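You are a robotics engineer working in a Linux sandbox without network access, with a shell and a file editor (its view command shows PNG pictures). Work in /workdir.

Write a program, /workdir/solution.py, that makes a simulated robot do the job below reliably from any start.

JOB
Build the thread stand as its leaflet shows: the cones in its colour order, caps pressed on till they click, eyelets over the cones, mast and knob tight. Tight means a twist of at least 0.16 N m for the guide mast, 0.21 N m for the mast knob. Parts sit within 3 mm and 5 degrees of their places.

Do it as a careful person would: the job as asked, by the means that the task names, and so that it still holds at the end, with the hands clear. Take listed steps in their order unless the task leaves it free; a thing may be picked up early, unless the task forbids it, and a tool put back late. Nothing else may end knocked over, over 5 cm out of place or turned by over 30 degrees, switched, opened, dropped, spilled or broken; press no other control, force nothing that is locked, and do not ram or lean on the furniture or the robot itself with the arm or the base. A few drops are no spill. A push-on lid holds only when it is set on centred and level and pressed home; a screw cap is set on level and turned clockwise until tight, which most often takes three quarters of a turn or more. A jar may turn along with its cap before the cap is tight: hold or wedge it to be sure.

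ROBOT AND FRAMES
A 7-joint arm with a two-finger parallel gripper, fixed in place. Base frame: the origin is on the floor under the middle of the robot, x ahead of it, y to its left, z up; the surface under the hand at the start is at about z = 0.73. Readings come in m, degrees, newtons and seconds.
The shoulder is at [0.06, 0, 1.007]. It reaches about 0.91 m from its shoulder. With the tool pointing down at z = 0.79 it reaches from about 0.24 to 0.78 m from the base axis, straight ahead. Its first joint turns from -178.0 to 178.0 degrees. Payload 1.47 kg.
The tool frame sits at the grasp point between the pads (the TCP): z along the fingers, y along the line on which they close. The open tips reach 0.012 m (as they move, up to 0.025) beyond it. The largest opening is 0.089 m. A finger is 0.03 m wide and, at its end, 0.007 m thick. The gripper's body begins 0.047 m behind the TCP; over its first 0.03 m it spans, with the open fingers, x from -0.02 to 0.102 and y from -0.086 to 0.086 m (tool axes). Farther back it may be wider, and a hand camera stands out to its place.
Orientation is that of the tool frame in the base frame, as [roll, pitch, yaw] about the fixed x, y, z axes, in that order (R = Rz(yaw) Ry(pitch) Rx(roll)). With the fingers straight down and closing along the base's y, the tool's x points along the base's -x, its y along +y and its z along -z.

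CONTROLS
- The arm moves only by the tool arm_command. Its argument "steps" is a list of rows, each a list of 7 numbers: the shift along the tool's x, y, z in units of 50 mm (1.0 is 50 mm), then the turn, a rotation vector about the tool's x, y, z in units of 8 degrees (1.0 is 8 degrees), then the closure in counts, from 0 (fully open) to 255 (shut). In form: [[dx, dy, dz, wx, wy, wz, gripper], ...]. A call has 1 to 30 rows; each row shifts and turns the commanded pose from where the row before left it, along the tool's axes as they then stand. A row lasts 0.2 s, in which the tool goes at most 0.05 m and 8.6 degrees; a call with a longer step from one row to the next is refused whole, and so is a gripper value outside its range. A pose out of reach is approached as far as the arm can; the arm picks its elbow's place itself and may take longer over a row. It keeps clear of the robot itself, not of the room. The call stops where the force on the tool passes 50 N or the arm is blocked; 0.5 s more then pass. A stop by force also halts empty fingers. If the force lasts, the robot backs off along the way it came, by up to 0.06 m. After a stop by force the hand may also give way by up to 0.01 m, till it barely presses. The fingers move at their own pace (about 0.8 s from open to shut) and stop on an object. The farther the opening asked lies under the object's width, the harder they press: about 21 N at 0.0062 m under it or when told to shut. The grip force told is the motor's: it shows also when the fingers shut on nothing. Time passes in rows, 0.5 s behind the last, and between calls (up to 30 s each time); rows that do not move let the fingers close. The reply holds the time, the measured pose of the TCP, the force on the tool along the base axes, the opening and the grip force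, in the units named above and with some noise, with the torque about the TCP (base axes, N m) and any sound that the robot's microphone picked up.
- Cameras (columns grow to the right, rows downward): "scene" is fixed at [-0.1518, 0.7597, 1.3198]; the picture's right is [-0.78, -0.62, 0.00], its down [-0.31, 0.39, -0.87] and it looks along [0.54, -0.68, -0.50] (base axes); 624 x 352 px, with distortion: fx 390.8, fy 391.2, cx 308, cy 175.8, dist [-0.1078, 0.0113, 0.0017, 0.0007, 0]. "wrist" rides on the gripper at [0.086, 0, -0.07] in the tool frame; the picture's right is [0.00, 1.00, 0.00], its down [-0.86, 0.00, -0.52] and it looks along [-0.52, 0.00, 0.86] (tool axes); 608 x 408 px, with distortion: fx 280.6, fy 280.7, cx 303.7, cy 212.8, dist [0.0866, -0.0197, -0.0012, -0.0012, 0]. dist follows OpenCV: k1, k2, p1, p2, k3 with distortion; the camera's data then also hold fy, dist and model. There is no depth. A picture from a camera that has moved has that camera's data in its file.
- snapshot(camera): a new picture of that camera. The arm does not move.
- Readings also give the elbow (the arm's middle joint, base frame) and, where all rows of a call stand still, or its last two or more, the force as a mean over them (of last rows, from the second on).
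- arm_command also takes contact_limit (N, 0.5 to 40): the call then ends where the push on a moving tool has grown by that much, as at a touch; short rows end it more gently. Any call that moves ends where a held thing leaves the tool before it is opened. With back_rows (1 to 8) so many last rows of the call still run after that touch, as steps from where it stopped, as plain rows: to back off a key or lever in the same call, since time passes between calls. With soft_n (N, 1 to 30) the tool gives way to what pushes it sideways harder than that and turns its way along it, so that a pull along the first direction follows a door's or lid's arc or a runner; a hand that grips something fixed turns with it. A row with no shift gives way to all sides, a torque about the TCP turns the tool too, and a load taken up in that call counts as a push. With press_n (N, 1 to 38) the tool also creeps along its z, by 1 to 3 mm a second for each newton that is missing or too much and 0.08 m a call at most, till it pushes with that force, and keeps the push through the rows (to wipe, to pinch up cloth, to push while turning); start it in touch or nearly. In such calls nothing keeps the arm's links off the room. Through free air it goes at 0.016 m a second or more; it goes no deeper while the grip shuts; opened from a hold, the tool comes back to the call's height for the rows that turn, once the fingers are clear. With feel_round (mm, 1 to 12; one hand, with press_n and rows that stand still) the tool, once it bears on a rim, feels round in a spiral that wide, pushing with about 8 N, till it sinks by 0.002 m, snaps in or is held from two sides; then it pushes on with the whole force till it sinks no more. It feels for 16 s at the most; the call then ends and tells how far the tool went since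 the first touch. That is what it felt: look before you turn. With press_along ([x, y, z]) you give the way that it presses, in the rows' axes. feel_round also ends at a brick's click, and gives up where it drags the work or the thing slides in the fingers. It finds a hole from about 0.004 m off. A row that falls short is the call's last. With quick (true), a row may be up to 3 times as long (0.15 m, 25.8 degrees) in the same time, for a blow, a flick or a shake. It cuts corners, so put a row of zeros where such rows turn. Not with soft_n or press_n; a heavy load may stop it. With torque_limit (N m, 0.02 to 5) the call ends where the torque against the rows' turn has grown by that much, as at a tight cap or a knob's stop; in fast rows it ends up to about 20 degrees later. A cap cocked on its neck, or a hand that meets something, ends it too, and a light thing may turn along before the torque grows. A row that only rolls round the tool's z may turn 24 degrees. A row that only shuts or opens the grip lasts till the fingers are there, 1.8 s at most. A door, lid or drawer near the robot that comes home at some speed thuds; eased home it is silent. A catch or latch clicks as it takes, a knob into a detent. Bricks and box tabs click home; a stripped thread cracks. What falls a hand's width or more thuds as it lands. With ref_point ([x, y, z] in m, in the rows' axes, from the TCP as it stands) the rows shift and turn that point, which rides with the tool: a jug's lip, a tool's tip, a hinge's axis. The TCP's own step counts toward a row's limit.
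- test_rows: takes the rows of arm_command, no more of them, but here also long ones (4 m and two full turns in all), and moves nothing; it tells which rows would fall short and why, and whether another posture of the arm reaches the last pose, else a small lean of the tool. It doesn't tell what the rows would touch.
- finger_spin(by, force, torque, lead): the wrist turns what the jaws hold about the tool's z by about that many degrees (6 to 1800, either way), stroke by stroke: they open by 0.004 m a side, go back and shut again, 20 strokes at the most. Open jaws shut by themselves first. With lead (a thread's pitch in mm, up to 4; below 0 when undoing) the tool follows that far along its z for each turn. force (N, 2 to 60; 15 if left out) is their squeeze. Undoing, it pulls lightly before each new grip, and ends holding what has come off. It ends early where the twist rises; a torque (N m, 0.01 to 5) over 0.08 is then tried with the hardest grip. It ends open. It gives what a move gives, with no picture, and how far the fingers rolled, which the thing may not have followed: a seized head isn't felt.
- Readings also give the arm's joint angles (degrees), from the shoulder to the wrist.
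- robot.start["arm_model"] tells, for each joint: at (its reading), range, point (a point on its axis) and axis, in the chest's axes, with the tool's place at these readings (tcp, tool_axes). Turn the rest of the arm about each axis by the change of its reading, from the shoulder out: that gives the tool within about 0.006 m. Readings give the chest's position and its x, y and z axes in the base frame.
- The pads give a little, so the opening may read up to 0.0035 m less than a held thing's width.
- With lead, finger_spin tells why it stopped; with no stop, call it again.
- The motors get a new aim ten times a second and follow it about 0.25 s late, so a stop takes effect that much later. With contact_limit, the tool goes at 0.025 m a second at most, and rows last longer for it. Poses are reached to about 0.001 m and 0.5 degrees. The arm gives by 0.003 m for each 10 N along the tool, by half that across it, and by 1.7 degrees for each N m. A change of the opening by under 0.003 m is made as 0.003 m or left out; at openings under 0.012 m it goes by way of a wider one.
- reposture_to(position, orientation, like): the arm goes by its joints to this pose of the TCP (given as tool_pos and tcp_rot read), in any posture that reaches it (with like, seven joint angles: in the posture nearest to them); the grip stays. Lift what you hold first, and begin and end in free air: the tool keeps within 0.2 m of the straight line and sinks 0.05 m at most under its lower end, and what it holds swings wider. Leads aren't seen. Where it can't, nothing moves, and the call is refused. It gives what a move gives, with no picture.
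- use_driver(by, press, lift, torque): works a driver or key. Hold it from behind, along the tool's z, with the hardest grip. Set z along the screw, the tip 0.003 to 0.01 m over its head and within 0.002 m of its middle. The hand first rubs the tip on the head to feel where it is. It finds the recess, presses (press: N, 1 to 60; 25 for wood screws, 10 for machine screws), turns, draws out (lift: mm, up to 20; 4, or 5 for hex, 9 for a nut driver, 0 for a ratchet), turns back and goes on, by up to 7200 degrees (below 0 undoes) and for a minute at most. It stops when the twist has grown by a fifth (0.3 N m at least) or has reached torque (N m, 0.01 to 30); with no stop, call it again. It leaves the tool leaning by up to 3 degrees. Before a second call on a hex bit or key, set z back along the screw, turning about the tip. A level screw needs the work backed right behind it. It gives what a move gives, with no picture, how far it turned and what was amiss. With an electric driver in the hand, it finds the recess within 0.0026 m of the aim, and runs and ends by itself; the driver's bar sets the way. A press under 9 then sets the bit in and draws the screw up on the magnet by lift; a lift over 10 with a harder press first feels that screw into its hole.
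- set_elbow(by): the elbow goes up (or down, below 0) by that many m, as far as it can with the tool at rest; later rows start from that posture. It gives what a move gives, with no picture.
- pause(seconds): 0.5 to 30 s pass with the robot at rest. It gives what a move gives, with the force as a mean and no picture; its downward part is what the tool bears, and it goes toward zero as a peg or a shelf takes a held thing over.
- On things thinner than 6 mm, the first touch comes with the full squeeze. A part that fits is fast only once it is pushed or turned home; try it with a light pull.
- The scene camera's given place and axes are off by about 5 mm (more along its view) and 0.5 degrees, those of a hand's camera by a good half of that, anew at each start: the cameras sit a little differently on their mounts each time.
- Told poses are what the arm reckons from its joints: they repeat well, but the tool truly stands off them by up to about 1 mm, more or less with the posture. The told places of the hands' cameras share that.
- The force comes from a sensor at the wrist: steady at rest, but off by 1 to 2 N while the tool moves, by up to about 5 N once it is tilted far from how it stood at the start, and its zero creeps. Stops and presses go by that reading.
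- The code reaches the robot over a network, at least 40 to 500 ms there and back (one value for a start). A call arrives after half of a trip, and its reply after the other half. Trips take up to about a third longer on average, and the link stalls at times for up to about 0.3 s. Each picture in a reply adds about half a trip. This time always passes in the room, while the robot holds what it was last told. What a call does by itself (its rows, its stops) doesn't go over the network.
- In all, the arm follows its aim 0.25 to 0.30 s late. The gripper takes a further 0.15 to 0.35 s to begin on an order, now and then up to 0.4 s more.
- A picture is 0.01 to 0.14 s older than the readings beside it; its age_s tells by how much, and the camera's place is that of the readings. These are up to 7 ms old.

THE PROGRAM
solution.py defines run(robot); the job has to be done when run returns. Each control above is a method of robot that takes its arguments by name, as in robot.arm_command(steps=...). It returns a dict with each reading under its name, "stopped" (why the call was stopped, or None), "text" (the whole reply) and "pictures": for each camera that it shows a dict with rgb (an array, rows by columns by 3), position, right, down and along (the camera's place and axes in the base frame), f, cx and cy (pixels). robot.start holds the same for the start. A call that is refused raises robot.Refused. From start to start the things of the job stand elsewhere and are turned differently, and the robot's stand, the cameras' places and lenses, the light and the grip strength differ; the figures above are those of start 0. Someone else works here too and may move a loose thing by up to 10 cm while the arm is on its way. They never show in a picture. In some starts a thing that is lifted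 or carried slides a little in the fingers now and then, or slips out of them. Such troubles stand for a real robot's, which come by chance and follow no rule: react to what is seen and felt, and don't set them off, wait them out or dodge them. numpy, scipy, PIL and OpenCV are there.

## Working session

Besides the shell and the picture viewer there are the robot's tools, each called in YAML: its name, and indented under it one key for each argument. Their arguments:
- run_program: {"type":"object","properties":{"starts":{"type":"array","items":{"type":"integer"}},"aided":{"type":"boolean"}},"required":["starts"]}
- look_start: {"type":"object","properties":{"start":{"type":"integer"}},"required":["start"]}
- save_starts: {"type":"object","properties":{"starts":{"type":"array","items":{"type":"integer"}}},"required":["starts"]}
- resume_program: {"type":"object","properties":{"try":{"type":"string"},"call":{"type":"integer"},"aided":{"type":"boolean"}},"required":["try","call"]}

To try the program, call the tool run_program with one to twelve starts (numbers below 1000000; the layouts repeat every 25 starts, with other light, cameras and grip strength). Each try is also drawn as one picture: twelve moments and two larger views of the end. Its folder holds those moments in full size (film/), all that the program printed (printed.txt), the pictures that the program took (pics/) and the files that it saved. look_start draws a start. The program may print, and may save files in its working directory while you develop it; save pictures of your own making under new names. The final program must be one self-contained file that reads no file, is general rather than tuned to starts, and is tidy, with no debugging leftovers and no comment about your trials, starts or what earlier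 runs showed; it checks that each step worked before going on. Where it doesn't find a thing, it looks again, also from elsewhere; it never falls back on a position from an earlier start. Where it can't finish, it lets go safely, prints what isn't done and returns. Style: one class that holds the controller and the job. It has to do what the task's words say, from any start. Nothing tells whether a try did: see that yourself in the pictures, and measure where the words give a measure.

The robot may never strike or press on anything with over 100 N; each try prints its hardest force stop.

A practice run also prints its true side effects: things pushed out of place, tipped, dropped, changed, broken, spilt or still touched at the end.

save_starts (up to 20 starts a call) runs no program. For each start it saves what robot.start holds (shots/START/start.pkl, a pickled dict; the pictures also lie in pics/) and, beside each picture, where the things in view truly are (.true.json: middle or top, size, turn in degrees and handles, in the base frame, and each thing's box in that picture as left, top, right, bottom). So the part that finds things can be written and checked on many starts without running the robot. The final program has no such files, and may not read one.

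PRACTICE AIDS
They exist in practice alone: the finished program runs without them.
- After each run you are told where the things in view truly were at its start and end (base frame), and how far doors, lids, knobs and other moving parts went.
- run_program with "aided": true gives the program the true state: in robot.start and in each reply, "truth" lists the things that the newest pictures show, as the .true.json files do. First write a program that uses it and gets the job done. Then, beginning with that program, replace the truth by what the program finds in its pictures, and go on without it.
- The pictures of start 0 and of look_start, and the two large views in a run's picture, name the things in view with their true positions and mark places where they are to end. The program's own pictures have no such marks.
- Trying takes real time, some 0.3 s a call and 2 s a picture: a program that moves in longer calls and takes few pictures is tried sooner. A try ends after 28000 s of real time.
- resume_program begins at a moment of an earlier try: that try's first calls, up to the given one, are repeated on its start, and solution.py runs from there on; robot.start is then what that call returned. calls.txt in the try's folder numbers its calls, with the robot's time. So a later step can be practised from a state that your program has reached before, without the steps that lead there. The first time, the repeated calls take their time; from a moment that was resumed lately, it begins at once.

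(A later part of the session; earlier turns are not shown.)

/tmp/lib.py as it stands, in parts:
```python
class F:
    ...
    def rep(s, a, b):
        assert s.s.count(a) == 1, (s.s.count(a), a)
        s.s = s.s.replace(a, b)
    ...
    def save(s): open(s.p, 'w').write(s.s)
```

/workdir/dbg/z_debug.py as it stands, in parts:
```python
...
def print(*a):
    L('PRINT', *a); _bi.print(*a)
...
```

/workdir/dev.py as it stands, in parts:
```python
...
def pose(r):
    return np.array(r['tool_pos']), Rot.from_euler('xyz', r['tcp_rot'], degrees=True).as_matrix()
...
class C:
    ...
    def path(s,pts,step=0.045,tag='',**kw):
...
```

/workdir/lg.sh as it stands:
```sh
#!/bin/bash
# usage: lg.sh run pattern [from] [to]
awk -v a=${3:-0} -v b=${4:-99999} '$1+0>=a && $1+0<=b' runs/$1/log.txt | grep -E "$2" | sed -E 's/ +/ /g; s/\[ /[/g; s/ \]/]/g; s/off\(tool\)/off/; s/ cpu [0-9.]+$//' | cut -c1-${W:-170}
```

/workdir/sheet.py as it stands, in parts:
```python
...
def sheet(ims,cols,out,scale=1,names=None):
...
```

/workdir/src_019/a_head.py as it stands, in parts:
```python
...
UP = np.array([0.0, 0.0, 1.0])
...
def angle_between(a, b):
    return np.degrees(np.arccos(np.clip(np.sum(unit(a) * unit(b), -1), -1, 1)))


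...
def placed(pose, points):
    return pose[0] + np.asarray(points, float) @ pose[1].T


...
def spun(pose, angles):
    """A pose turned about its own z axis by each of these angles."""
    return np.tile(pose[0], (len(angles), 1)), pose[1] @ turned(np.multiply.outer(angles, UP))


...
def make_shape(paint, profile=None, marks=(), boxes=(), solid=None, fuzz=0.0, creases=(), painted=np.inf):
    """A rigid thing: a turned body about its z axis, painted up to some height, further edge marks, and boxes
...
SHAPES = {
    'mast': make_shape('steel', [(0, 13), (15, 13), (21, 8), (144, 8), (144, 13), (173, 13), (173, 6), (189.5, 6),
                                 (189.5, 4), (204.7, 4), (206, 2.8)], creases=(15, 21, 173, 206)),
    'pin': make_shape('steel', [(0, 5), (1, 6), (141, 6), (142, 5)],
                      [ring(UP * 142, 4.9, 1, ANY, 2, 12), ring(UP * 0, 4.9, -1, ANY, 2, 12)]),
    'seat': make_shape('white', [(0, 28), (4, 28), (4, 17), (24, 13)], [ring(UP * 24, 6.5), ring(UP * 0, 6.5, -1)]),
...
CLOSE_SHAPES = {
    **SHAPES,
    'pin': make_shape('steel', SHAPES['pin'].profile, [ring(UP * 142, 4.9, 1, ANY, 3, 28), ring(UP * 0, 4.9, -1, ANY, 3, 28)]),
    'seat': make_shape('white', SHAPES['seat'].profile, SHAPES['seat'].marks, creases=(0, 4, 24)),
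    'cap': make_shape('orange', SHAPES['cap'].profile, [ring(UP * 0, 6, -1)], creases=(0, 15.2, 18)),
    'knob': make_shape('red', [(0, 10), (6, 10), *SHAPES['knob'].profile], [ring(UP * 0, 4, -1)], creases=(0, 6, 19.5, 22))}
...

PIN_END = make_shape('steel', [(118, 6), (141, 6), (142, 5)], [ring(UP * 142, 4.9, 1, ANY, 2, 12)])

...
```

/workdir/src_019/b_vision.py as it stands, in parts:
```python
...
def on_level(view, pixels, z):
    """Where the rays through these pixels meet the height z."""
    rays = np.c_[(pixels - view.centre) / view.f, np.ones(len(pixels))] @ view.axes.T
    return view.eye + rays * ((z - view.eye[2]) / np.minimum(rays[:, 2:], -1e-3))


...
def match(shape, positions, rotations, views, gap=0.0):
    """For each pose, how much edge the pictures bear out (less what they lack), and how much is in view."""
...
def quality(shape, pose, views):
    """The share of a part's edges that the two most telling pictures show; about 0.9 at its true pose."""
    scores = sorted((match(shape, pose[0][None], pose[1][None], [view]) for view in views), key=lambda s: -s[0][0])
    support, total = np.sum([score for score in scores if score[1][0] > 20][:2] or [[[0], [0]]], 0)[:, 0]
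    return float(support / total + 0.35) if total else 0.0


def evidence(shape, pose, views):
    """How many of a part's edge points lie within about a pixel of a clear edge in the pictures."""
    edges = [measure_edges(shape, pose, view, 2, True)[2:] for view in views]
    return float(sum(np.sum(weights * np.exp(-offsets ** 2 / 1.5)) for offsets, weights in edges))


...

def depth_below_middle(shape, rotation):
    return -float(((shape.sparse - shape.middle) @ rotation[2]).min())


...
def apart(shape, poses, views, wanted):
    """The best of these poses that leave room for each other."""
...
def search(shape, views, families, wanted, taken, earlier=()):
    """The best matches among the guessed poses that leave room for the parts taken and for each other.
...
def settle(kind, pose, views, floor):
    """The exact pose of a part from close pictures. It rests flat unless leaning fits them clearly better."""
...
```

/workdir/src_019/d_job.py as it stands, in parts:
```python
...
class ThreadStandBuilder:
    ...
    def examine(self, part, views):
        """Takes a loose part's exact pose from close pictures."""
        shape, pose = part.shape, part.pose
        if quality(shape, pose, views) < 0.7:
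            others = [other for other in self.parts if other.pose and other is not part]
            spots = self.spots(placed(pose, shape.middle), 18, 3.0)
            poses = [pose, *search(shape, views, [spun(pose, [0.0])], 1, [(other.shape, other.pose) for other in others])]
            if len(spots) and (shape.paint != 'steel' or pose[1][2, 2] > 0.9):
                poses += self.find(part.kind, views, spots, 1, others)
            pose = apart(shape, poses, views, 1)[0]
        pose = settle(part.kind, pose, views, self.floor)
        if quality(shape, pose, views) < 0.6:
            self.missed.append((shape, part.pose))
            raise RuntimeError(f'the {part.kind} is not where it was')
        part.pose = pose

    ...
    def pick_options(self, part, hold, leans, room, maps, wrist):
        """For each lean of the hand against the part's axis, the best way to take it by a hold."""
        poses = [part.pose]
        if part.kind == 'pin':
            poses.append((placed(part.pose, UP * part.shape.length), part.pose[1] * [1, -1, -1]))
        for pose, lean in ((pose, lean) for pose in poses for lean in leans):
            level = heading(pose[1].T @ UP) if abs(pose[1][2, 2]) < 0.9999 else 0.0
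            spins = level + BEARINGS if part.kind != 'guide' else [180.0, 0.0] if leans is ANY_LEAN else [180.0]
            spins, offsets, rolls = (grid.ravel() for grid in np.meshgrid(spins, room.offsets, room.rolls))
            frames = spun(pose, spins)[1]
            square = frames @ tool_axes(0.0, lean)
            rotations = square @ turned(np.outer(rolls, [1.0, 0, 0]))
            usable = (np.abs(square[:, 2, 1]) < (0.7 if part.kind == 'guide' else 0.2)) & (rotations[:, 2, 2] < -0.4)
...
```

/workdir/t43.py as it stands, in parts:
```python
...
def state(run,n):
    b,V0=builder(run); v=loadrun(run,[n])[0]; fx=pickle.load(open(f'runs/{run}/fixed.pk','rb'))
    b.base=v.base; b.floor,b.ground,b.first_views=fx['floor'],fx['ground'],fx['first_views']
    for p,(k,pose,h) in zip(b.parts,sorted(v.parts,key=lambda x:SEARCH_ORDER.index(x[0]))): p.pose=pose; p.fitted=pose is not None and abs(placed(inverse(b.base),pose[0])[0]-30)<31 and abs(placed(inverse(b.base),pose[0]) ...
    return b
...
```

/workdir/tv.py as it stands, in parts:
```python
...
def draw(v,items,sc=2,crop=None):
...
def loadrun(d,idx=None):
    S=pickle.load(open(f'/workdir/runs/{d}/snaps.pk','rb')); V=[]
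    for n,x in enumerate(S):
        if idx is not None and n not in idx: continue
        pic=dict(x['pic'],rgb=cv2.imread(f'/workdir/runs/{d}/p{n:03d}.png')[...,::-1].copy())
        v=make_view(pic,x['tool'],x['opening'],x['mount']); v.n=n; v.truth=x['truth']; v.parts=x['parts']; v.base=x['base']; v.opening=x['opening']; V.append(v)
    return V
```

```bash
cd /workdir; sed -n 266,282p src/d_job.py; cat t48.py; cat tv.py; cat t43.py; cat dbg/z_debug.py; ls runs | tail -15
```

```text
    def explore(self):
        """Finds the base, the surroundings and the parts, and returns the cones' order."""
        self.find_base()
        self.base[0][2] = TABLE_Z + MAT_THICKNESS + BASE_THICKNESS
        views = self.survey()
        self.calibrate(views, 1.0)
        self.mat, self.leaflet = match_mat(self.base, views), match_leaflet(self.base, views)
        self.chart()
        self.locate(views)
        views += self.confirm_pins(views)
        if not all(part.pose for part in self.parts):
            views += self.survey()
            self.locate(views)
        bearing = heading(self.base[1][:, 0])
        turns = (60, -70) if self.wrist() < 180 else (-70, 60)
        close = [self.look_at(self.base[0], 200, bearing + turns[0], -20)]
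from tv import *
run=sys.argv[1]; kind=sys.argv[2]; ims=[]
S=pickle.load(open(f'runs/{run}/snaps.pk','rb'))
for n in [int(a) for a in sys.argv[3].split(',')]:
    v=loadrun(run,[n])[0]; nxt=S[min(n+1,len(S)-1)]
    c=on_level(v,v.centre[None],745)[0]
    p=min([p for k,p,h in v.parts if k==kind and p is not None],key=lambda p:np.linalg.norm(p[0]-c))
    ims+= [draw(v,[],4,(placed(p,SHAPES[kind].middle),130)),draw(v,[(CLOSE_SHAPES[kind],p)],4,(placed(p,SHAPES[kind].middle),130))]
sheet(ims,6,'v/a.png')
import pickle,glob,sys,time,os,types
import numpy as np,cv2
np.set_printoptions(precision=2,suppress=True,linewidth=170)
for f in sorted(glob.glob('/workdir/src/*.py')): exec(compile(open(f).read(),f,'exec'))
from sheet import sheet
I0=(np.zeros(3),np.eye(3))
def load(d,mount=I0):
    V=[]
    for f in sorted(glob.glob(d+'/s[0-9]*.pkl')):
        x=pickle.load(open(f,'rb')); r=x['r']
        if x['pic']['rgb'].shape[1]==624 and x['pic']['rgb'].shape[0]==352: continue
        tool=(np.array(r['tool_pos'])*1000,Rotation.from_euler('xyz',r['tcp_rot'],degrees=True).as_matrix())
        v=make_view(x['pic'],tool,r['opening']*1000,mount); v.name=f.split('/')[-1][:-4]; v.truth=x['truth']; V.append(v)
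    return V
def draw(v,items,sc=2,crop=None):
    im=cv2.resize(v.rgb.astype(np.uint8),None,fx=sc,fy=sc,interpolation=cv2.INTER_CUBIC)
    for sh,p in items:
        P,N,L,K=contour(sh,p[0][None],p[1][None],v.eye)
        for u,l,k in zip(project(v,P[0]),L[0],K):
            if l>0 and np.abs(u).max()<2000: cv2.circle(im,tuple(np.round((u+0.5)*sc-0.5).astype(int).tolist()),1 if sc>1 else 0,[(0,255,0),(255,255,0),(255,0,255),(0,255,255),(255,255,255)][k],-1)
    if crop is not None:
        c,r=crop; u=((project(v,c)+0.5)*sc).astype(int); im=cv2.copyMakeBorder(im,r,r,r,r,0); u=np.clip(u,0,np.array(im.shape[1::-1])-2*r); im=im[u[1]:u[1]+2*r,u[0]:u[0]+2*r]
    return im
def truebase(truth):
    g=[t for t in truth if t['name']=='thread guide'][0]; R=turned(UP*(g['yaw']+90))
    return np.r_[np.array(g['centre'][:2])*1000,765]+R@[139.5,0,0],R
def mv(m): return np.r_[m[0],Rotation.from_matrix(m[1]).as_rotvec(degrees=True)]
def loadrun(d,idx=None):
    S=pickle.load(open(f'/workdir/runs/{d}/snaps.pk','rb')); V=[]
    for n,x in enumerate(S):
        if idx is not None and n not in idx: continue
        pic=dict(x['pic'],rgb=cv2.imread(f'/workdir/runs/{d}/p{n:03d}.png')[...,::-1].copy())
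        v=make_view(pic,x['tool'],x['opening'],x['mount']); v.n=n; v.truth=x['truth']; v.parts=x['parts']; v.base=x['base']; v.opening=x['opening']; V.append(v)
    return V
# offline recover on saved views: run, views, kind
from t40 import *
def state(run,n):
    b,V0=builder(run); v=loadrun(run,[n])[0]; fx=pickle.load(open(f'runs/{run}/fixed.pk','rb'))
    b.base=v.base; b.floor,b.ground,b.first_views=fx['floor'],fx['ground'],fx['first_views']
    for p,(k,pose,h) in zip(b.parts,sorted(v.parts,key=lambda x:SEARCH_ORDER.index(x[0]))): p.pose=pose; p.fitted=pose is not None and abs(placed(inverse(b.base),pose[0])[0]-30)<31 and abs(placed(inverse(b.base),pose[0])[1])<116
    return b
def show(b,p,V):
    if not p.pose: return print(p.kind,'MISSING')
    mid=placed(p.pose,p.shape.middle); T=[t for v in V for t in v.truth if p.kind in t['name'].split()]
    t=min(T,key=lambda t:np.linalg.norm(np.array(t['centre'])*1000-mid)) if T else None
    print(p.kind,mid.round(),'tilt %.0f q%.2f'%(angle_between(UP,p.pose[1][:,2]),quality(p.shape,p.pose,V)),t and ((mid-np.array(t['centre'])*1000).round(1),t['tilt']))
if __name__=='__main__':
    run=sys.argv[1]; idx=[int(a) for a in sys.argv[2].split(',')]; b=state(run,idx[0]); V=loadrun(run,idx)
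    miss=[p for p in b.parts if not p.pose]; t=time.process_time()
    c=np.mean([on_level(v,v.centre[None],740)[0] for v in V],0)
    b.locate(V,c,170 if len(V)<5 else 620); print('cpu %.1f'%(time.process_time()-t))
    for p in miss: show(b,p,V)
    if len(sys.argv)>3:
        W=loadrun(run,[int(a) for a in sys.argv[3].split(',')]); p=miss[0]; b.examine(p,W); show(b,p,W)
        b.arm=pickle.load(open(sorted(glob.glob(f'runs/{run}/state*'))[0],'rb'))['arm']; b.failed_picks=[]
        pl=b.plan_fitting(p,compose(b.base,(HOLES[0]+UP*p.handling.home,np.eye(3))),180) or b.plan_tidying(p,180)
        print(pl and (pl.fitting,pl.cost,to_polar(*pl.pick).round()))
    sheet([draw(v,[(p.shape,p.pose) for p in miss if p.pose],1) for v in V],2,'v/a.png')


# ================================================================ DEBUG (not part of the final program)
import pickle as _pk, time as _time, os as _os, builtins as _bi, traceback as _tb, json as _js
np.set_printoptions(precision=1, suppress=True, linewidth=200)
_log = open('log.txt', 'w')
_S = Record(t=0.0, calls=0, depth=0, truth=[], snaps=[], t0=_time.time())
def L(*a):
    _bi.print('%4.0f c%d %s' % (_S.t, _S.calls, ' ' * _S.depth), *a, file=_log, flush=True)
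def print(*a):
    L('PRINT', *a); _bi.print(*a)
_rng = np.random.default_rng(int(_time.time()))
def _drop_hook(kw):
    b = getattr(_S, 'b', None)
    kind = b and b.held and ('cone' if b.held.kind in COLOURS else b.held.kind)
    if kind and len(kw) == 1 and len(kw['steps']) > 6 and np.abs(np.array(kw['steps'])[:, :2]).sum() > 1.5 and _S.dropped.count(kind) < _S.drops.get(kind, 0) and _S.calls > getattr(_S, 'last', 0) + 45:
        rows = [list(r) for r in kw['steps']]; k = int(_rng.integers(1, len(rows) + 1, 2).max())
        rows = rows[:k] + [[0] * 6 + [0]] * 6 + [[0] * 6 + [255]] * 7
        _S.dropped.append(kind); _S.last = _S.calls; L('DROP', b.held.kind, 'at row', k, 'of', len(kw['steps']))
        return dict(steps=rows[-30:]) if len(rows) <= 30 else kw
    return kw
class _Robot:
    def __init__(s, robot): s.r = robot; s.start = robot.start; s.Refused = robot.Refused; _S.truth = robot.start.get('truth') or []
    def __getattr__(s, name):
        def call(**kw):
            if name == 'arm_command': kw = _drop_hook(kw)
            r = getattr(s.r, name)(**kw); _S.calls += 1; _S.t = r.get('t', _S.t)
            if r.get('truth') is not None: _S.truth = r['truth']
            if name == 'snapshot': _S.pic = r['pictures'][kw['camera']]
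            else:
                extra = [l[:150] for l in r['text'].split('\n') if l.split(':')[0] not in ('t','tool_pos','tcp_rot','contact_force','torque','opening','grip_force','joint angles','elbow','chest position','chest axes',"joints allow a turn about the tool's z of",'mean force')]
                if len(kw) > 1 or extra or name != 'arm_command':
                    L('.', name if name != 'arm_command' else '%dr' % len(kw['steps']), np.array(r['tool_pos']) * 1000, 'F', np.array(r['contact_force']), 'Tz', r['torque'][2], 'o%.1f' % (r['opening'] * 1000), *[e.replace('the force on the tool changed by as much as was asked', 'TOUCH').split('; the commanded')[0] for e in extra])
            return r
        return call
B = ThreadStandBuilder
def _true(part, pose):
    mid = placed(pose, part.shape.middle if part.kind != 'guide' else [-27.5, 0, 10])
    T = [t for t in _S.truth if part.kind in t['name'].split()]
    tilt = angle_between(UP, pose[1][:, 2])
    if T:
        t = min(T, key=lambda t: np.linalg.norm(np.array(t['centre']) * 1000 - mid)); e = mid - np.array(t['centre']) * 1000
        if np.abs(e).max() < 40: return '%s err %s tilt %.1f/%s' % (mid, e, tilt, t['tilt'])
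    return '%s tilt %.1f' % (mid, tilt)
def _wrap(name, before=None, after=None):
    f = getattr(B, name)
    def g(self, *a, **k):
        if before: before(self, *a, **k)
        _S.depth += 1; c = _time.process_time()
        try: r = f(self, *a, **k)
        finally: _S.depth -= 1
        _S.cpu = _time.process_time() - c
        if after: after(self, r, *a, **k)
        return r
    setattr(B, name, g)
def _snapped(s, v):
    v.n = len(_S.snaps); cv2.imwrite('p%03d.png' % v.n, _S.pic['rgb'][..., ::-1])
    _S.snaps.append(dict(pic={k: x for k, x in _S.pic.items() if k != 'rgb'}, tool=s.tool, opening=s.opening, mount=s.mount, truth=_S.truth, base=s.base, t=_S.t, call=_S.calls,
                         parts=[(p.kind, compose(s.tool, p.grasp) if p is s.held else p.pose, p is s.held) for p in s.parts]))
    _pk.dump(_S.snaps, open('snaps.pk', 'wb')); L('snap', v.n, s.tool[0], 'wrist %.0f' % s.wrist(), 'J', s.joints.round().astype(int))
def _state(s, kind, place):
    L('=== STEP', kind, place, 'real %.0f cpu %.0f' % (_time.time() - _S.t0, _time.process_time()))
    d = {k: v for k, v in vars(s).items() if k not in ('robot', 'first_views', 'floor', 'ground', 'parts', 'steps', 'explore', 'step', 'missed', 'troubles')}
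    d['parts'] = [{k: v for k, v in vars(p).items() if k not in ('shape', 'handling')} for p in s.parts]
    if not _os.path.exists('fixed.pk'):
        for v in s.first_views: v.layers = {}
        _pk.dump(dict(floor=s.floor, ground=s.ground, first_views=s.first_views, colours=_S.colours), open('fixed.pk', 'wb'))
    _pk.dump(d, open('state%04d.pk' % _S.calls, 'wb'))
_mv = lambda m: np.r_[m[0], rotation_vector(m[1])]
_wrap('snap', after=_snapped)
_wrap('step', before=_state)
_wrap('calibrate', after=lambda s, r, v, z: L('calib mount', _mv(s.mount), 'base', s.base[0], '%.2f' % heading(s.base[1][:, 0]), 'q %.2f' % quality(BASE, s.base, v)))
_wrap('follow_board', after=lambda s, r: L('BOARD', s.base[0], '%.2f' % heading(s.base[1][:, 0])))
_wrap('feel_base', after=lambda s, r: L('base z', s.base[0][2]))
_wrap('read_leaflet', after=lambda s, r, v: (L('colours', r), setattr(_S, 'colours', r)))
def _located(s, r, views, *a):
    L('locate cpu %.1f' % _S.cpu)
    for p in s.parts:
        if not p.fitted: L('  ', p.kind, _true(p, p.pose) + ' q%.2f' % quality(p.shape, p.pose, views) if p.pose else 'MISSING')
_wrap('locate', after=_located)
_wrap('recover', before=lambda s, p, c, g: L('RECOVER', p.kind, c), after=lambda s, r, p, c, g: L('RECOVERED', p.kind, _true(p, p.pose) if p.pose else 'NOT FOUND', [(t['name'], np.array(t['centre']) * 1000, t['tilt']) for t in _S.truth if p.kind in t['name'].split()] if not p.pose else ''))
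_wrap('measure_guide', after=lambda s, r, g, v: L('guide swing %.2f' % wrapped(heading(r[1][:, 0]) - heading(s.base[1][:, 0])), [w.n for w in v], 'q%.2f' % quality(SHAPES['guide'], r, v), [(t['yaw'], t['tilt']) for t in _S.truth if 'thread guide' == t['name']]))
_wrap('examine', after=lambda s, r, p, v: L('examine', p.kind, True, [w.n for w in v], _true(p, p.pose), 'q%.2f cpu %.1f' % (quality(p.shape, p.pose, v), _S.cpu)))
_wrap('plan', after=lambda s, r, p, *a: L('plan' if a[-1] else 'plan TIDY', p.kind, 'none' if not r else 'cost %.1f pick %s place %s lift %.1f lean %.0f open %d' % (r.cost, to_polar(*r.pick), to_polar(*r.place), r.lift, np.degrees(np.arctan2(r.grasp[1][0, 2], -r.grasp[1][2, 2])), r.opening), 'cpu %.1f' % _S.cpu))
_wrap('take', after=lambda s, r, p, g: L('took', p.kind, 'o%.1f' % s.opening, 'grasp', p.grasp[0]))
def _hold0(s, v): _S.g = s.held.grasp
_wrap('check_hold', before=_hold0, after=lambda s, r, v: L('hold', s.held.kind, 'moved', s.held.grasp[0] - _S.g[0], rotation_vector(s.held.grasp[1] @ _S.g[1].T), _true(s.held, compose(s.tool, s.held.grasp)), 'q%.2f snap %d' % (quality(s.held.shape, compose(s.tool, s.held.grasp), [v]), v.n)))
_wrap('aim', after=lambda s, r, p, g, v: (setattr(_S, 'axis', r), L('aim', r, 'off(tool) %.2f %.2f' % tuple((np.r_[(r - g[0])[:2], 0] @ s.tool[1])[:2]))))
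_wrap('is_on', after=lambda s, r: L('peck', s.held.kind, 'ON' if r else 'miss', 'off(tool) %.2f %.2f' % tuple((np.r_[(s.foot() - _S.axis)[:2], 0] @ s.tool[1])[:2]), 'over rim %.1f' % (s.foot()[2] - s.held.handling.rim)))
_wrap('press', after=lambda s, r, m: L('pressed', s.clicked, s.tool[0], s.force))
_wrap('sits', after=lambda s, r, p, g, v: L('sits', p.kind, r, _true(p, g), 'q%.2f' % quality(p.shape, g, v)))
def run(robot):
    b = B(_Robot(robot))
    cfg = _js.load(open('/workdir/dbg/cfg.json'))
    number = _os.getcwd().split('start')[-1].split('_')[0]
    _S.b, _S.drops, _S.dropped = b, cfg.get('drops', {}).get(number, {}), []
    if robot.start['t'] > 0:
        src = '/workdir/runs/' + cfg['resume'][number]
        name = src.split(':'); d = _pk.load(open('%s/state%04d.pk' % (name[0], int(name[1])), 'rb')); fx = _pk.load(open(name[0] + '/fixed.pk', 'rb'))
        _S.calls = int(name[1]); _S.colours = fx.pop('colours')
        d['parts'] = [Record(shape=SHAPES[p['kind']], handling=HANDLING[p['kind']], **p) for p in d['parts']]
        vars(b).update(d); vars(b).update(fx); b.read(robot.start)
        if cfg.get('exp'):
            try: exec(open('/workdir/dbg/' + cfg['exp']).read(), dict(globals(), b=b))
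            except Exception: L(_tb.format_exc())
            return
        done = sum(p.fitted for p in b.parts); steps = b.steps(_S.colours)[done:]
        b.explore = lambda: None; b.steps = lambda c: steps
    if cfg.get('steps'):
        full = b.steps; b.steps = lambda c: full(c)[:cfg['steps']]
    try: b.build()
    except Exception: L(_tb.format_exc()); raise
    L('END real %.0f cpu %.0f' % (_time.time() - _S.t0, _time.process_time()))
018_start23
018_start24
018_start9
019_start23
019_start27
019_start30
019_start34
019_start35
019_start36
019_start37
019_start39
019_start4
019_start42
019_start46
019_start47
```

```bash
cd /workdir; python t48.py 019_start27 knob 150,151,152,207,208,209 && ./lg.sh 019_start27 'knob|Trying' | head -80 | cut -c1-190
```

```text
 26 c15 knob [712. -203.4 737.1] tilt 170.6 q0.84
 70 c22 knob [712. -203.4 737.1] tilt 170.6 q0.92
 503 c251 PRINT Trying again, as the red slipped out of the fingers.
 534 c265 knob [710.8 -202.4 739.2] tilt 170.8 q0.00
 724 c363 PRINT Trying again, as the cap slipped out of the fingers.
 763 c382 knob [710.8 -202.4 739.2] tilt 170.8 q0.67
 815 c409 knob [710.8 -202.4 739.2] tilt 170.8 q0.64
 869 c437 knob [710.8 -202.4 739.2] tilt 170.8 q0.65
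 934 c477 PRINT Trying again, as the cap slipped out of the fingers.
 969 c492 knob [710.8 -202.4 739.2] tilt 170.8 q0.25
1021 c519 knob [710.8 -202.4 739.2] tilt 170.8 q0.62
1075 c547 knob [710.8 -202.4 739.2] tilt 170.8 q0.64
1280 c686 === STEP knob [60. 0. 0.] real 2635
1290 c691 examine knob True [143, 144] [710. -201.4 741.7] tilt 180.0 q0.77
1290 c691 plan knob none
1290 c691 plan TIDY knob cost 54.3 pick [679.2 -16.7 759.1 281.3 -23.9 2.2] place [470.9 42.2 759.9 117.8 -24.3 -66.7] lift 6.7 lean 156 open 47
1296 c694 examine knob True [143, 144, 145] [709.9 -201.2 741.2] tilt 180.0 q0.76
1296 c694 plan knob none
1296 c694 plan TIDY knob cost 53.7 pick [679.7 -16.8 758.5 276.8 -17.7 3.1] place [471.2 42.1 759.6 117.9 -24.6 -67.7] lift 8.8 lean 162 open 47
1303 c697 took knob o30.0 grasp [-1.1 -0. 7.7]
1312 c702 hold knob moved [-0.3 -0.4 0.9] [-0. 3.7 0.] [428.1 310.4 791.5] tilt 86.3 q0.32 snap 146
1320 c706 RECOVER knob [425.2 309.8 763.8]
1334 c713 knob [429. 309.1 752.] tilt 87.2 q0.79
1334 c713 RECOVERED knob [429. 309.1 752.] tilt 87.2 
1342 c718 examine knob True [150, 151] [428.9 309.2 755.] tilt 90.0 q0.77
1342 c718 plan knob none
1342 c718 plan TIDY knob cost 15.0 pick [472.7 41.8 764.6 118.8 -21.9 -62.3] place [468.1 -13. 768.4 123. 22.6 8.2] lift 0.1 lean -24 open 47
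1347 c721 examine knob True [150, 151, 152] [428.5 309.5 754.6] tilt 90.0 q0.81
1347 c721 plan knob none
1347 c721 plan TIDY knob cost 12.5 pick [472.8 41.9 764.6 117.6 -23.1 -61.8] place [466.7 -13.1 768.4 113.1 23.6 4.2] lift 0.1 lean -24 open 47
1353 c723 took knob o29.5 grasp [2.7 0. 30.1]
1361 c728 hold knob moved [-5. 0. -1.4] [0. -9.8 -0.] [512.3 -93.9 789.] tilt 9.8 q0.58 snap 153
1369 c732 RECOVER knob [512.1 -96. 750.8]
1381 c739 knob [514. -99.3 753.3] tilt 175.3 q1.00
1381 c739 RECOVERED knob [514. -99.3 753.3] tilt 175.3 
1395 c746 examine knob True [157, 158] [512.9 -99.7 750.4] tilt 180.0 q0.93
1395 c746 plan knob none
1395 c746 plan TIDY knob cost 41.3 pick [466.7 -14.1 765.9 283.1 60. -1.] place [361.8 0.7 767.6 279.3 -34.5 -6.1] lift 1.3 lean -120 open 47
1401 c749 examine knob True [157, 158, 159] [512.8 -99.8 750.2] tilt 180.0 q0.93
1401 c749 plan knob none
1401 c749 plan TIDY knob cost 41.4 pick [466.6 -14.1 765.9 283.1 60. -1.] place [361.8 0.7 767.6 279.3 -34.5 -6.1] lift 1.3 lean -120 open 47
1407 c751 took knob o30.0 grasp [2.5 0. 14.3]
1414 c756 hold knob moved [-0.8 0.1 -1.2] [-0. 3.8 -0.] [424.2 -11.9 791.2] tilt 88.9 q0.40 snap 160
1422 c760 RECOVER knob [424.5 -11.9 757.5]
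1435 c767 knob [420.6 -20.1 752.1] tilt 92.7 q0.78
1435 c767 RECOVERED knob [420.6 -20.1 752.1] tilt 92.7 
1443 c772 examine knob True [164, 165] [420.2 -20. 754.9] tilt 90.0 q0.83
1443 c772 plan knob none
1443 c772 plan TIDY knob cost 15.1 pick [356.8 -0.6 765.9 102.5 -58.7 -12.4] place [465.3 -13.3 767.6 103.3 30. -0.] lift 1.2 lean -30 open 47
1448 c775 examine knob True [164, 165, 166] [420.1 -19.7 754.6] tilt 90.0 q0.79
1448 c775 plan knob none
1448 c775 plan TIDY knob cost 14.9 pick [356.5 -0.5 765.9 102.7 -58.6 -12.7] place [465.4 -13.3 767.6 103.3 30. -0.] lift 1.2 lean -30 open 47
1454 c777 took knob o28.8 grasp [3.8 -0. 30.6]
1460 c780 PRINT Trying again, as the knob slipped out of the fingers.
1479 c790 RECOVER knob [512.8 -95.4 799.8]
1504 c797 knob [513. -112.5 753.2] tilt 177.4 q1.00
1504 c797 RECOVERED knob [513. -112.5 753.2] tilt 177.4 
1512 c802 examine knob True [172, 173] [512.6 -111.9 750.7] tilt 180.0 q0.94
1512 c802 plan knob none
1512 c802 plan TIDY knob cost 40.9 pick [468.9 -15.5 765.9 281.8 59.9 -3.9] place [357.8 -1.8 767.6 281.8 -34.5 -6.1] lift 1.2 lean -120 open 47
1519 c805 examine knob True [172, 173, 174] [512.5 -112.1 750.4] tilt 180.0 q0.93
1519 c805 plan knob none
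1519 c805 plan TIDY knob cost 41.2 pick [468.8 -15.6 765.9 281.8 59.9 -3.9] place [357.7 -1.8 767.6 281.8 -34.5 -6.1] lift 1.3 lean -120 open 47
1525 c807 took knob o29.3 grasp [3. -0. 13.6]
1532 c812 hold knob moved [-3.9 -0. 0.6] [0. 4.7 0.] [421.2 -30.8 791.5] tilt 89.8 q0.63 snap 175
1540 c816 RECOVER knob [420.6 -27.5 758.2]
1553 c823 knob [423.2 -31.1 752.1] tilt 92.2 q0.77
1553 c823 RECOVERED knob [423.2 -31.1 752.1] tilt 92.2 
1561 c828 examine knob True [179, 180] [422.4 -30.5 754.8] tilt 90.0 q0.80
1561 c828 plan knob none
1561 c828 plan TIDY knob cost 15.9 pick [359.9 -2.4 767. 102.6 -53.1 -9.6] place [465.6 -13.4 766.7 103.4 36. -0.] lift 2.1 lean -36 open 47
1566 c831 examine knob True [179, 180, 181] [422.4 -30.3 754.7] tilt 90.0 q0.78
1566 c831 plan knob none
1566 c831 plan TIDY knob cost 15.7 pick [360. -2.3 767. 102.2 -53.2 -9.3] place [465.6 -13.5 766.7 103.5 36. -0.] lift 2.1 lean -36 open 47
1572 c833 took knob o28.8 grasp [6.1 0. 28.5]
1579 c838 hold knob moved [1.3 0. 2.3] [-0. 14.1 0.] [513.2 -92.9 783.2] tilt 14.5 q0.85 snap 182
1587 c842 RECOVER knob [512.6 -95.9 755.2]
1600 c849 knob [514. -96.4 752.8] tilt 175.3 q1.00
1600 c849 RECOVERED knob [514. -96.4 752.8] tilt 175.3 
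1612 c856 examine knob True [186, 187] [513. -96. 750.6] tilt 180.0 q0.93
```

View /workdir/v/a.png

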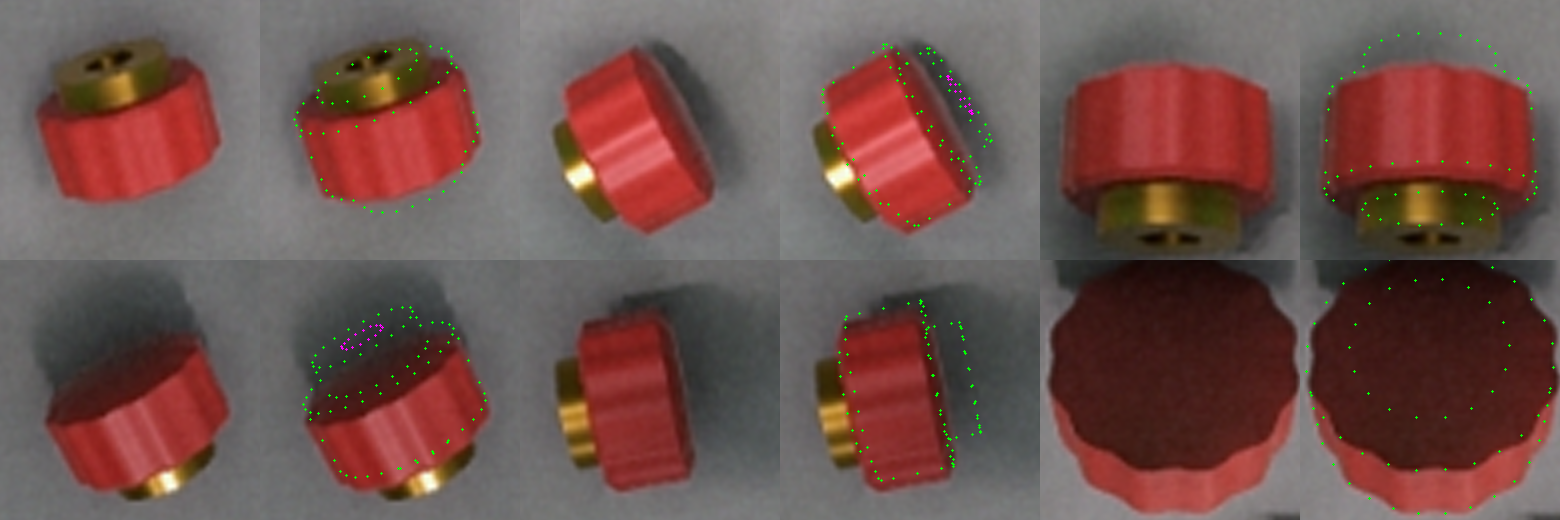

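```bash
cd /workdir; cat dbg/lib.py; cat > t49.py <<'EOF'
# flip test: evidence of a pose and of its end-for-end twin
from t43 import *
def efe(shape,pose): return placed(pose, UP*(shape.profile[0][0]+shape.profile[-1][0])), pose[1]*[1,-1,-1]
run=sys.argv[1]; kind=sys.argv[2]; ims=[]
for grp in sys.argv[3:]:
    idx=[int(a) for a in grp.split(',')]; V=loadrun(run,idx); b=state(run,idx[-1])
    c=on_level(V[0],V[0].centre[None],745)[0]
    p=min([p for p in b.parts if p.kind==kind and p.pose],key=lambda p:np.linalg.norm(p.pose[0]-c))
    out=[]
    for s in (p.pose,efe(p.shape,p.pose)):
        f=settle(kind,s,V,b.floor); out.append('axis %s ev %.0f q %.2f qc %.2f'%(f[1][:,2].round(1),evidence(CLOSE_SHAPES[kind],f,V),quality(p.shape,f,V),quality(CLOSE_SHAPES[kind],f,V)))
        ims+=[draw(v,[(CLOSE_SHAPES[kind],f)],4,(placed(f,SHAPES[kind].middle),130)) for v in V[:3]]
    print(grp,*out,sep=' | ')
sheet(ims,6,'v/a.png')
EOF
python t49.py 019_start27 knob 150,151,152 164,165,166 179,180,181 193,194,195 207,208,209 150,151 164,165 179,180
```

```text
class F:
    def __init__(s, p): s.p = p; s.s = open(p).read()
    def rep(s, a, b):
        assert s.s.count(a) == 1, (s.s.count(a), a)
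        s.s = s.s.replace(a, b)
    def between(s, start, end, new):
        assert s.s.count(start) == 1 and s.s.count(end) == 1, (start, s.s.count(start), end, s.s.count(end))
        assert s.s.index(start) < s.s.index(end)
        s.s = s.s[:s.s.index(start)] + new + s.s[s.s.index(end):]
    def save(s): open(s.p, 'w').write(s.s)
150,151,152 | axis [-0.9  0.4 -0. ] ev 83 q 0.81 qc 0.53 | axis [ 0.9 -0.3  0. ] ev 124 q 0.73 qc 0.59
164,165,166 | axis [-0.2  1.  -0. ] ev 87 q 0.79 qc 0.54 | axis [ 0.2 -1.   0. ] ev 103 q 0.95 qc 0.66
179,180,181 | axis [-0.2  1.  -0. ] ev 83 q 0.78 qc 0.56 | axis [ 0.2 -1.   0. ] ev 106 q 0.95 qc 0.67
193,194,195 | axis [-0.2  1.   0. ] ev 84 q 0.79 qc 0.52 | axis [ 0.2 -1.  -0. ] ev 99 q 0.95 qc 0.64
207,208,209 | axis [ 0.2 -1.   0. ] ev 100 q 0.97 qc 0.64 | axis [-0.2  1.  -0. ] ev 102 q 0.78 qc 0.54
150,151 | axis [-0.9  0.3 -0. ] ev 60 q 0.77 qc 0.48 | axis [ 0.9 -0.4 -0. ] ev 89 q 0.70 qc 0.60
164,165 | axis [-0.2  1.  -0. ] ev 68 q 0.83 qc 0.59 | axis [ 0.2 -1.  -0. ] ev 65 q 0.93 qc 0.66
179,180 | axis [-0.2  1.  -0. ] ev 68 q 0.80 qc 0.58 | axis [ 0.2 -1.  -0. ] ev 67 q 0.95 qc 0.70
```

View /workdir/v/a.png

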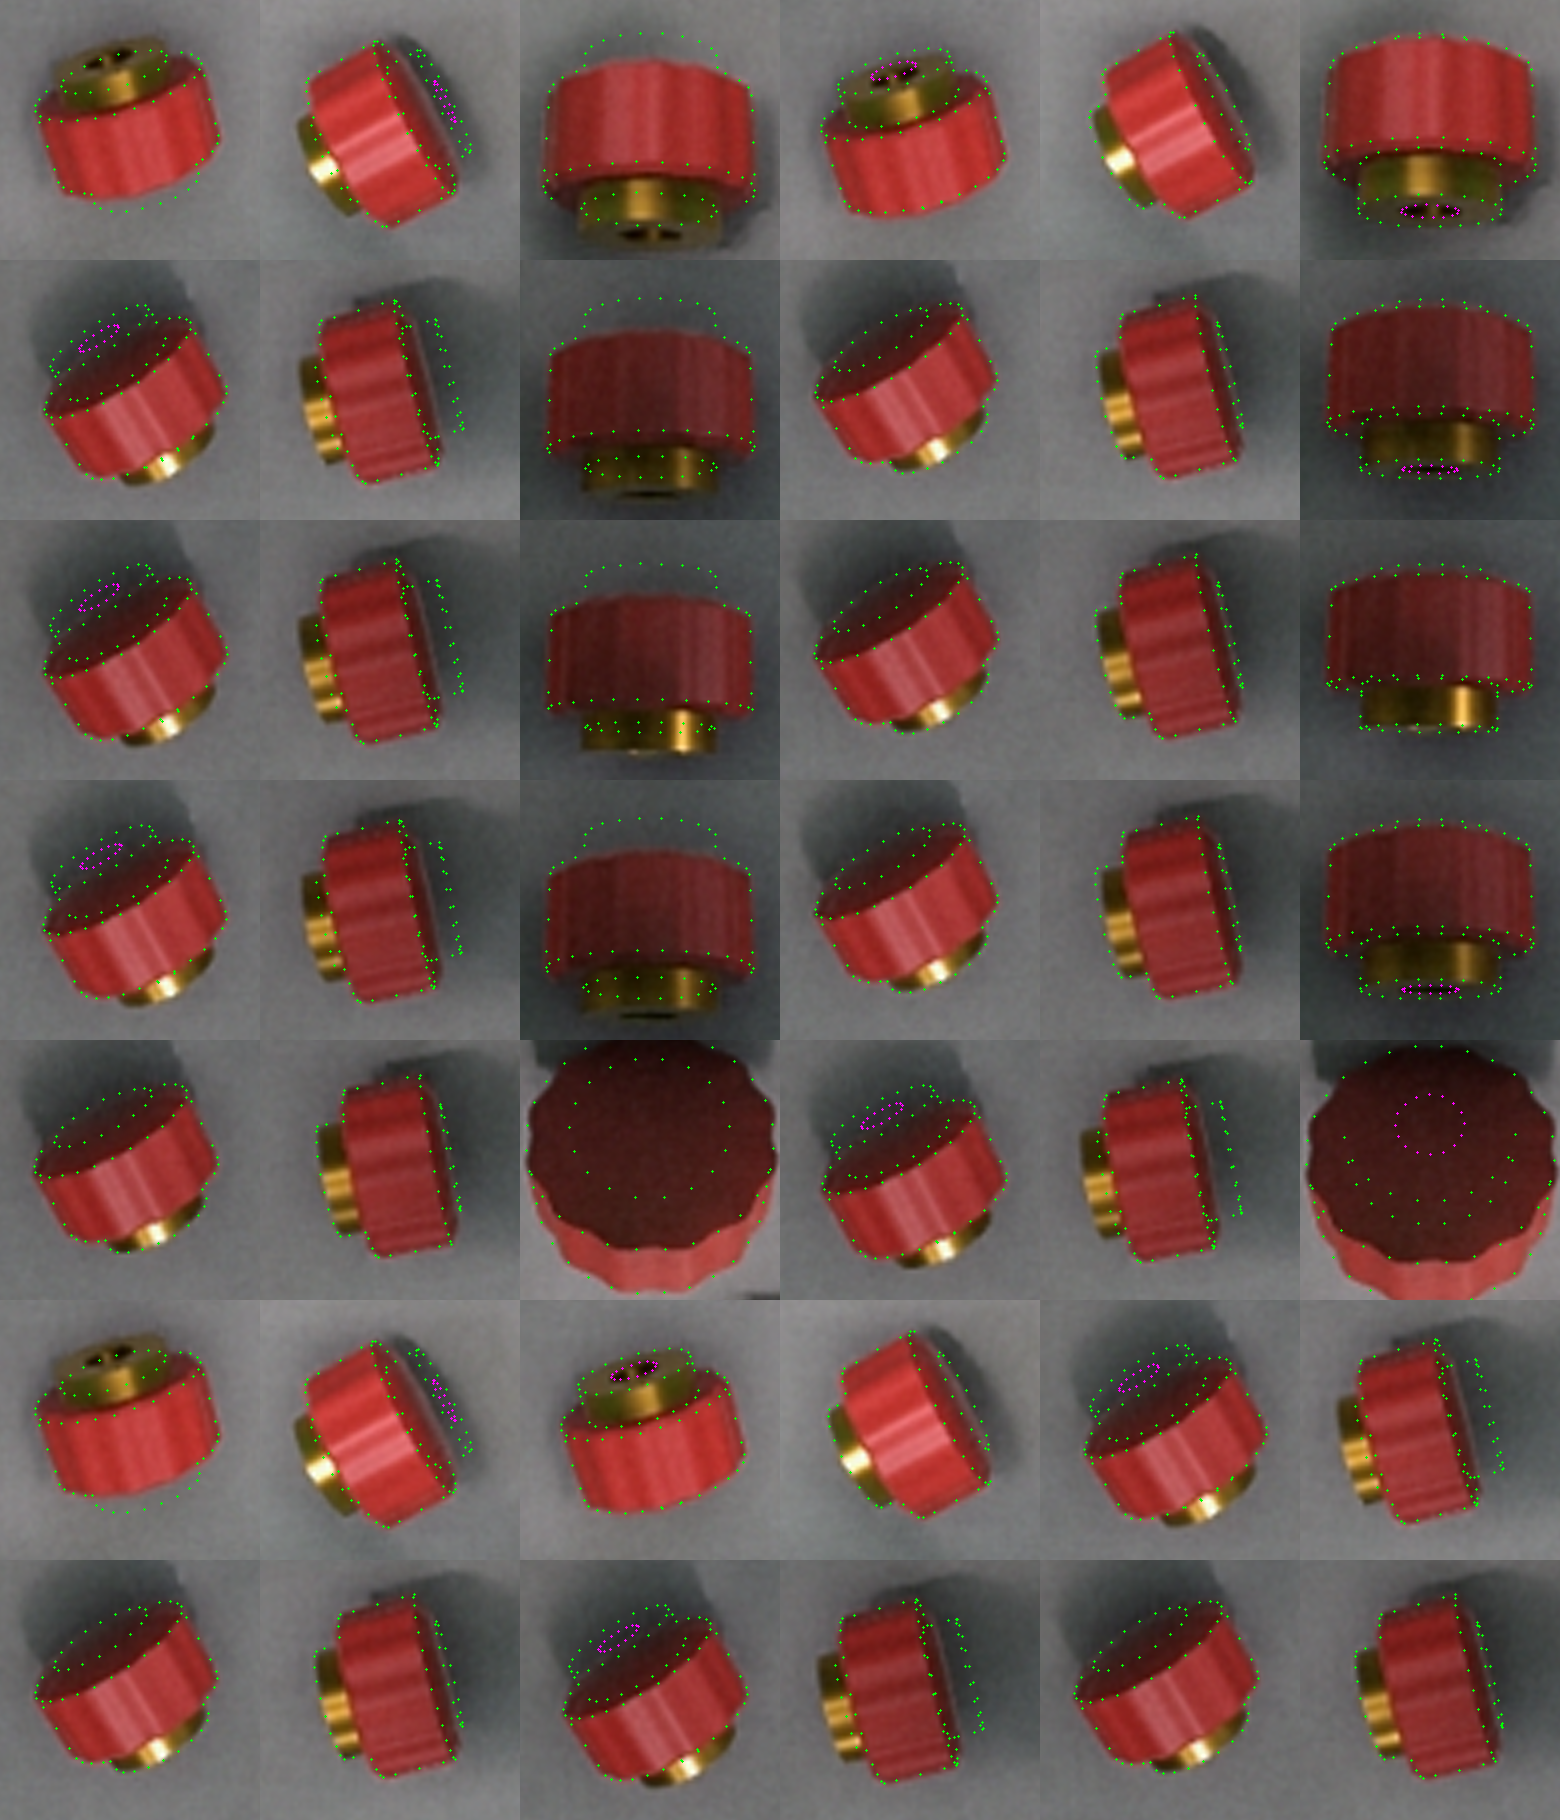

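```bash
cd /workdir; python - <<'EOF'
import sys; sys.path.insert(0,'/workdir/dbg')
from lib import F
f=F('src/a_head.py')
f.rep("""PIN_END = make_shape(""","""BRASS_BOSS = make_shape('yellow', [(0, 10), (6, 10)])
PIN_END = make_shape(""")
f.save()
f=F('src/b_vision.py')
f.rep('''def depth_below_middle(shape, rotation):''','''def end_for_end(shape, pose):
    return placed(pose, UP * (shape.profile[0][0] + shape.profile[-1][0])), pose[1] * [1, -1, -1]


def depth_below_middle(shape, rotation):''')
f.s+='''

def settle_either_way(kind, pose, views, floor):
    """As settle, but a cap or knob on its side is tried both ways round: only its bore or its boss tells the ends apart."""
    poses = [settle(kind, pose, views, floor)]
    if kind in ('cap', 'knob') and abs(poses[0][1][2, 2]) < 0.8:
        poses.append(settle(kind, end_for_end(SHAPES[kind], poses[0]), views, floor))
    telling = CLOSE_SHAPES[kind], BRASS_BOSS if kind == 'knob' else SHAPES[kind]
    return max(poses, key=lambda pose: sum(match(shape, *spun(pose, [0.0]), views)[0][0] for shape in telling))
'''
f.save()
f=F('src/d_job.py')
f.rep("pose = settle(part.kind, pose, views, self.floor)","pose = settle_either_way(part.kind, pose, views, self.floor)")
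f.rep("poses.append((placed(part.pose, UP * part.shape.length), part.pose[1] * [1, -1, -1]))","poses.append(end_for_end(part.shape, part.pose))")
f.save()
EOF
cat > t49.py <<'EOF'
# flip test: scores of a pose and of its end-for-end twin, over all logged examines of tilted caps/knobs
from t43 import *
import re
ims=[]
for run in sorted(os.listdir('runs')):
    if not os.path.exists(f'runs/{run}/fixed.pk') or run[:3]<'017': continue
    for l in open(f'runs/{run}/log.txt'):
        m=re.search(r'examine (cap|knob) True \[([\d, ]+)\] \[([^\]]+)\].*tilt ([\d.]+)(/[\d.]+)?',l)
        if not m or not 37<float(m[4])<143: continue
        kind=m[1]; idx=[int(a) for a in m[2].split(',')]; c=np.array(m[3].split(),float)
        try: V=loadrun(run,idx); b=state(run,idx[-1])
        except Exception as e: print(run,e); continue
        p=min([p for p in b.parts if p.kind==kind and p.pose],key=lambda p:np.linalg.norm(p.pose[0]-c))
        f0=settle(kind,p.pose,V,b.floor); f1=settle(kind,end_for_end(p.shape,f0),V,b.floor)
        sc=np.array([[match(s,*spun(f,[0.0]),V)[0][0] for s in (CLOSE_SHAPES[kind],SHAPES[kind],BRASS_BOSS)] for f in (f0,f1)])
        f=settle_either_way(kind,p.pose,V,b.floor)
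        print(run,kind,idx,sc[0].round(),sc[1].round(),'FLIP' if f[1][:,2]@f0[1][:,2]<0 else '','tilt %.0f'%angle_between(UP,f[1][:,2]),m[5] or '',flush=True)
        if len(idx)==2: ims+=[draw(v,[(CLOSE_SHAPES[kind],f)],3,(placed(f,SHAPES[kind].middle),80)) for v in V[:2]]
sheet(ims,10,'v/a.png')
EOF
python t49.py
```

```text
017_start18 cap [105, 106] [ 60. 119.   0.] [ 45.  68. -11.]  tilt 90 /90
017_start18 cap [105, 106, 107] [ 76. 147.  -6.] [64. 95. -4.]  tilt 90 /90
017_start20 knob [100, 101] [-13.  70. -13.] [-47. -20. -13.]  tilt 0 
017_start20 knob [100, 101, 102] [ 41. 207.  -8.] [ 56.  61. -17.] FLIP tilt 90 
017_start8 cap [86, 87] [113. 167. -11.] [78. 88. -8.]  tilt 90 /90
017_start8 cap [86, 87, 88] [153. 258. -17.] [121. 151. -12.]  tilt 90 /90
018_start16 cap [97, 98] [ 72. 128. -11.] [ 82.  80. -11.]  tilt 87 /87
018_start16 cap [97, 98, 99] [109. 216. -17.] [116. 123. -11.]  tilt 88 /87
019_start27 cap [92, 93] [103. 126. -11.] [91. 86.  4.]  tilt 90 /90
019_start27 cap [92, 93, 94] [165. 183. -16.] [118.  97. -12.]  tilt 90 /90
019_start27 cap [117, 118] [105. 123. -11.] [100.  95.  -6.]  tilt 90 /90
019_start27 cap [117, 118, 119] [149. 176. -16.] [126. 126.  -8.]  tilt 90 /90
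019_start27 knob [150, 151] [ 45.  99. -11.] [87. 76.  9.] FLIP tilt 90 
019_start27 knob [150, 151, 152] [ 63. 151. -17.] [128.  98.  23.] FLIP tilt 90 
019_start27 knob [164, 165] [ 96.  98. -11.] [ 86. 125.  -0.] FLIP tilt 90 
019_start27 knob [164, 165, 166] [ 88. 123. -16.] [137. 158.   2.] FLIP tilt 90 
019_start27 knob [179, 180] [ 90.  89. -11.] [ 97. 133.  -0.] FLIP tilt 90 
019_start27 knob [179, 180, 181] [ 97. 117. -16.] [151. 165.  17.] FLIP tilt 90 
019_start27 knob [193, 194] [ 68.  89. -11.] [ 80. 128.  -2.] FLIP tilt 90 
019_start27 knob [193, 194, 195] [ 82. 124. -16.] [131. 157.   1.] FLIP tilt 90 
019_start27 knob [207, 208] [ 78.  86. -11.] [ 85. 132.   0.] FLIP tilt 90 
019_start27 knob [207, 208, 209] [101. 256.  -5.] [ 92. 126. -17.]  tilt 90 
019_start36 cap [83, 84] [120. 133. -11.] [ 88. 103.  -9.]  tilt 90 /90
019_start36 cap [83, 84, 85] [165. 171. -16.] [ 95. 107. -16.]  tilt 90 /90
019_start36 cap [88, 89] [ 95. 160. -12.] [60. 85. -1.]  tilt 62 
```

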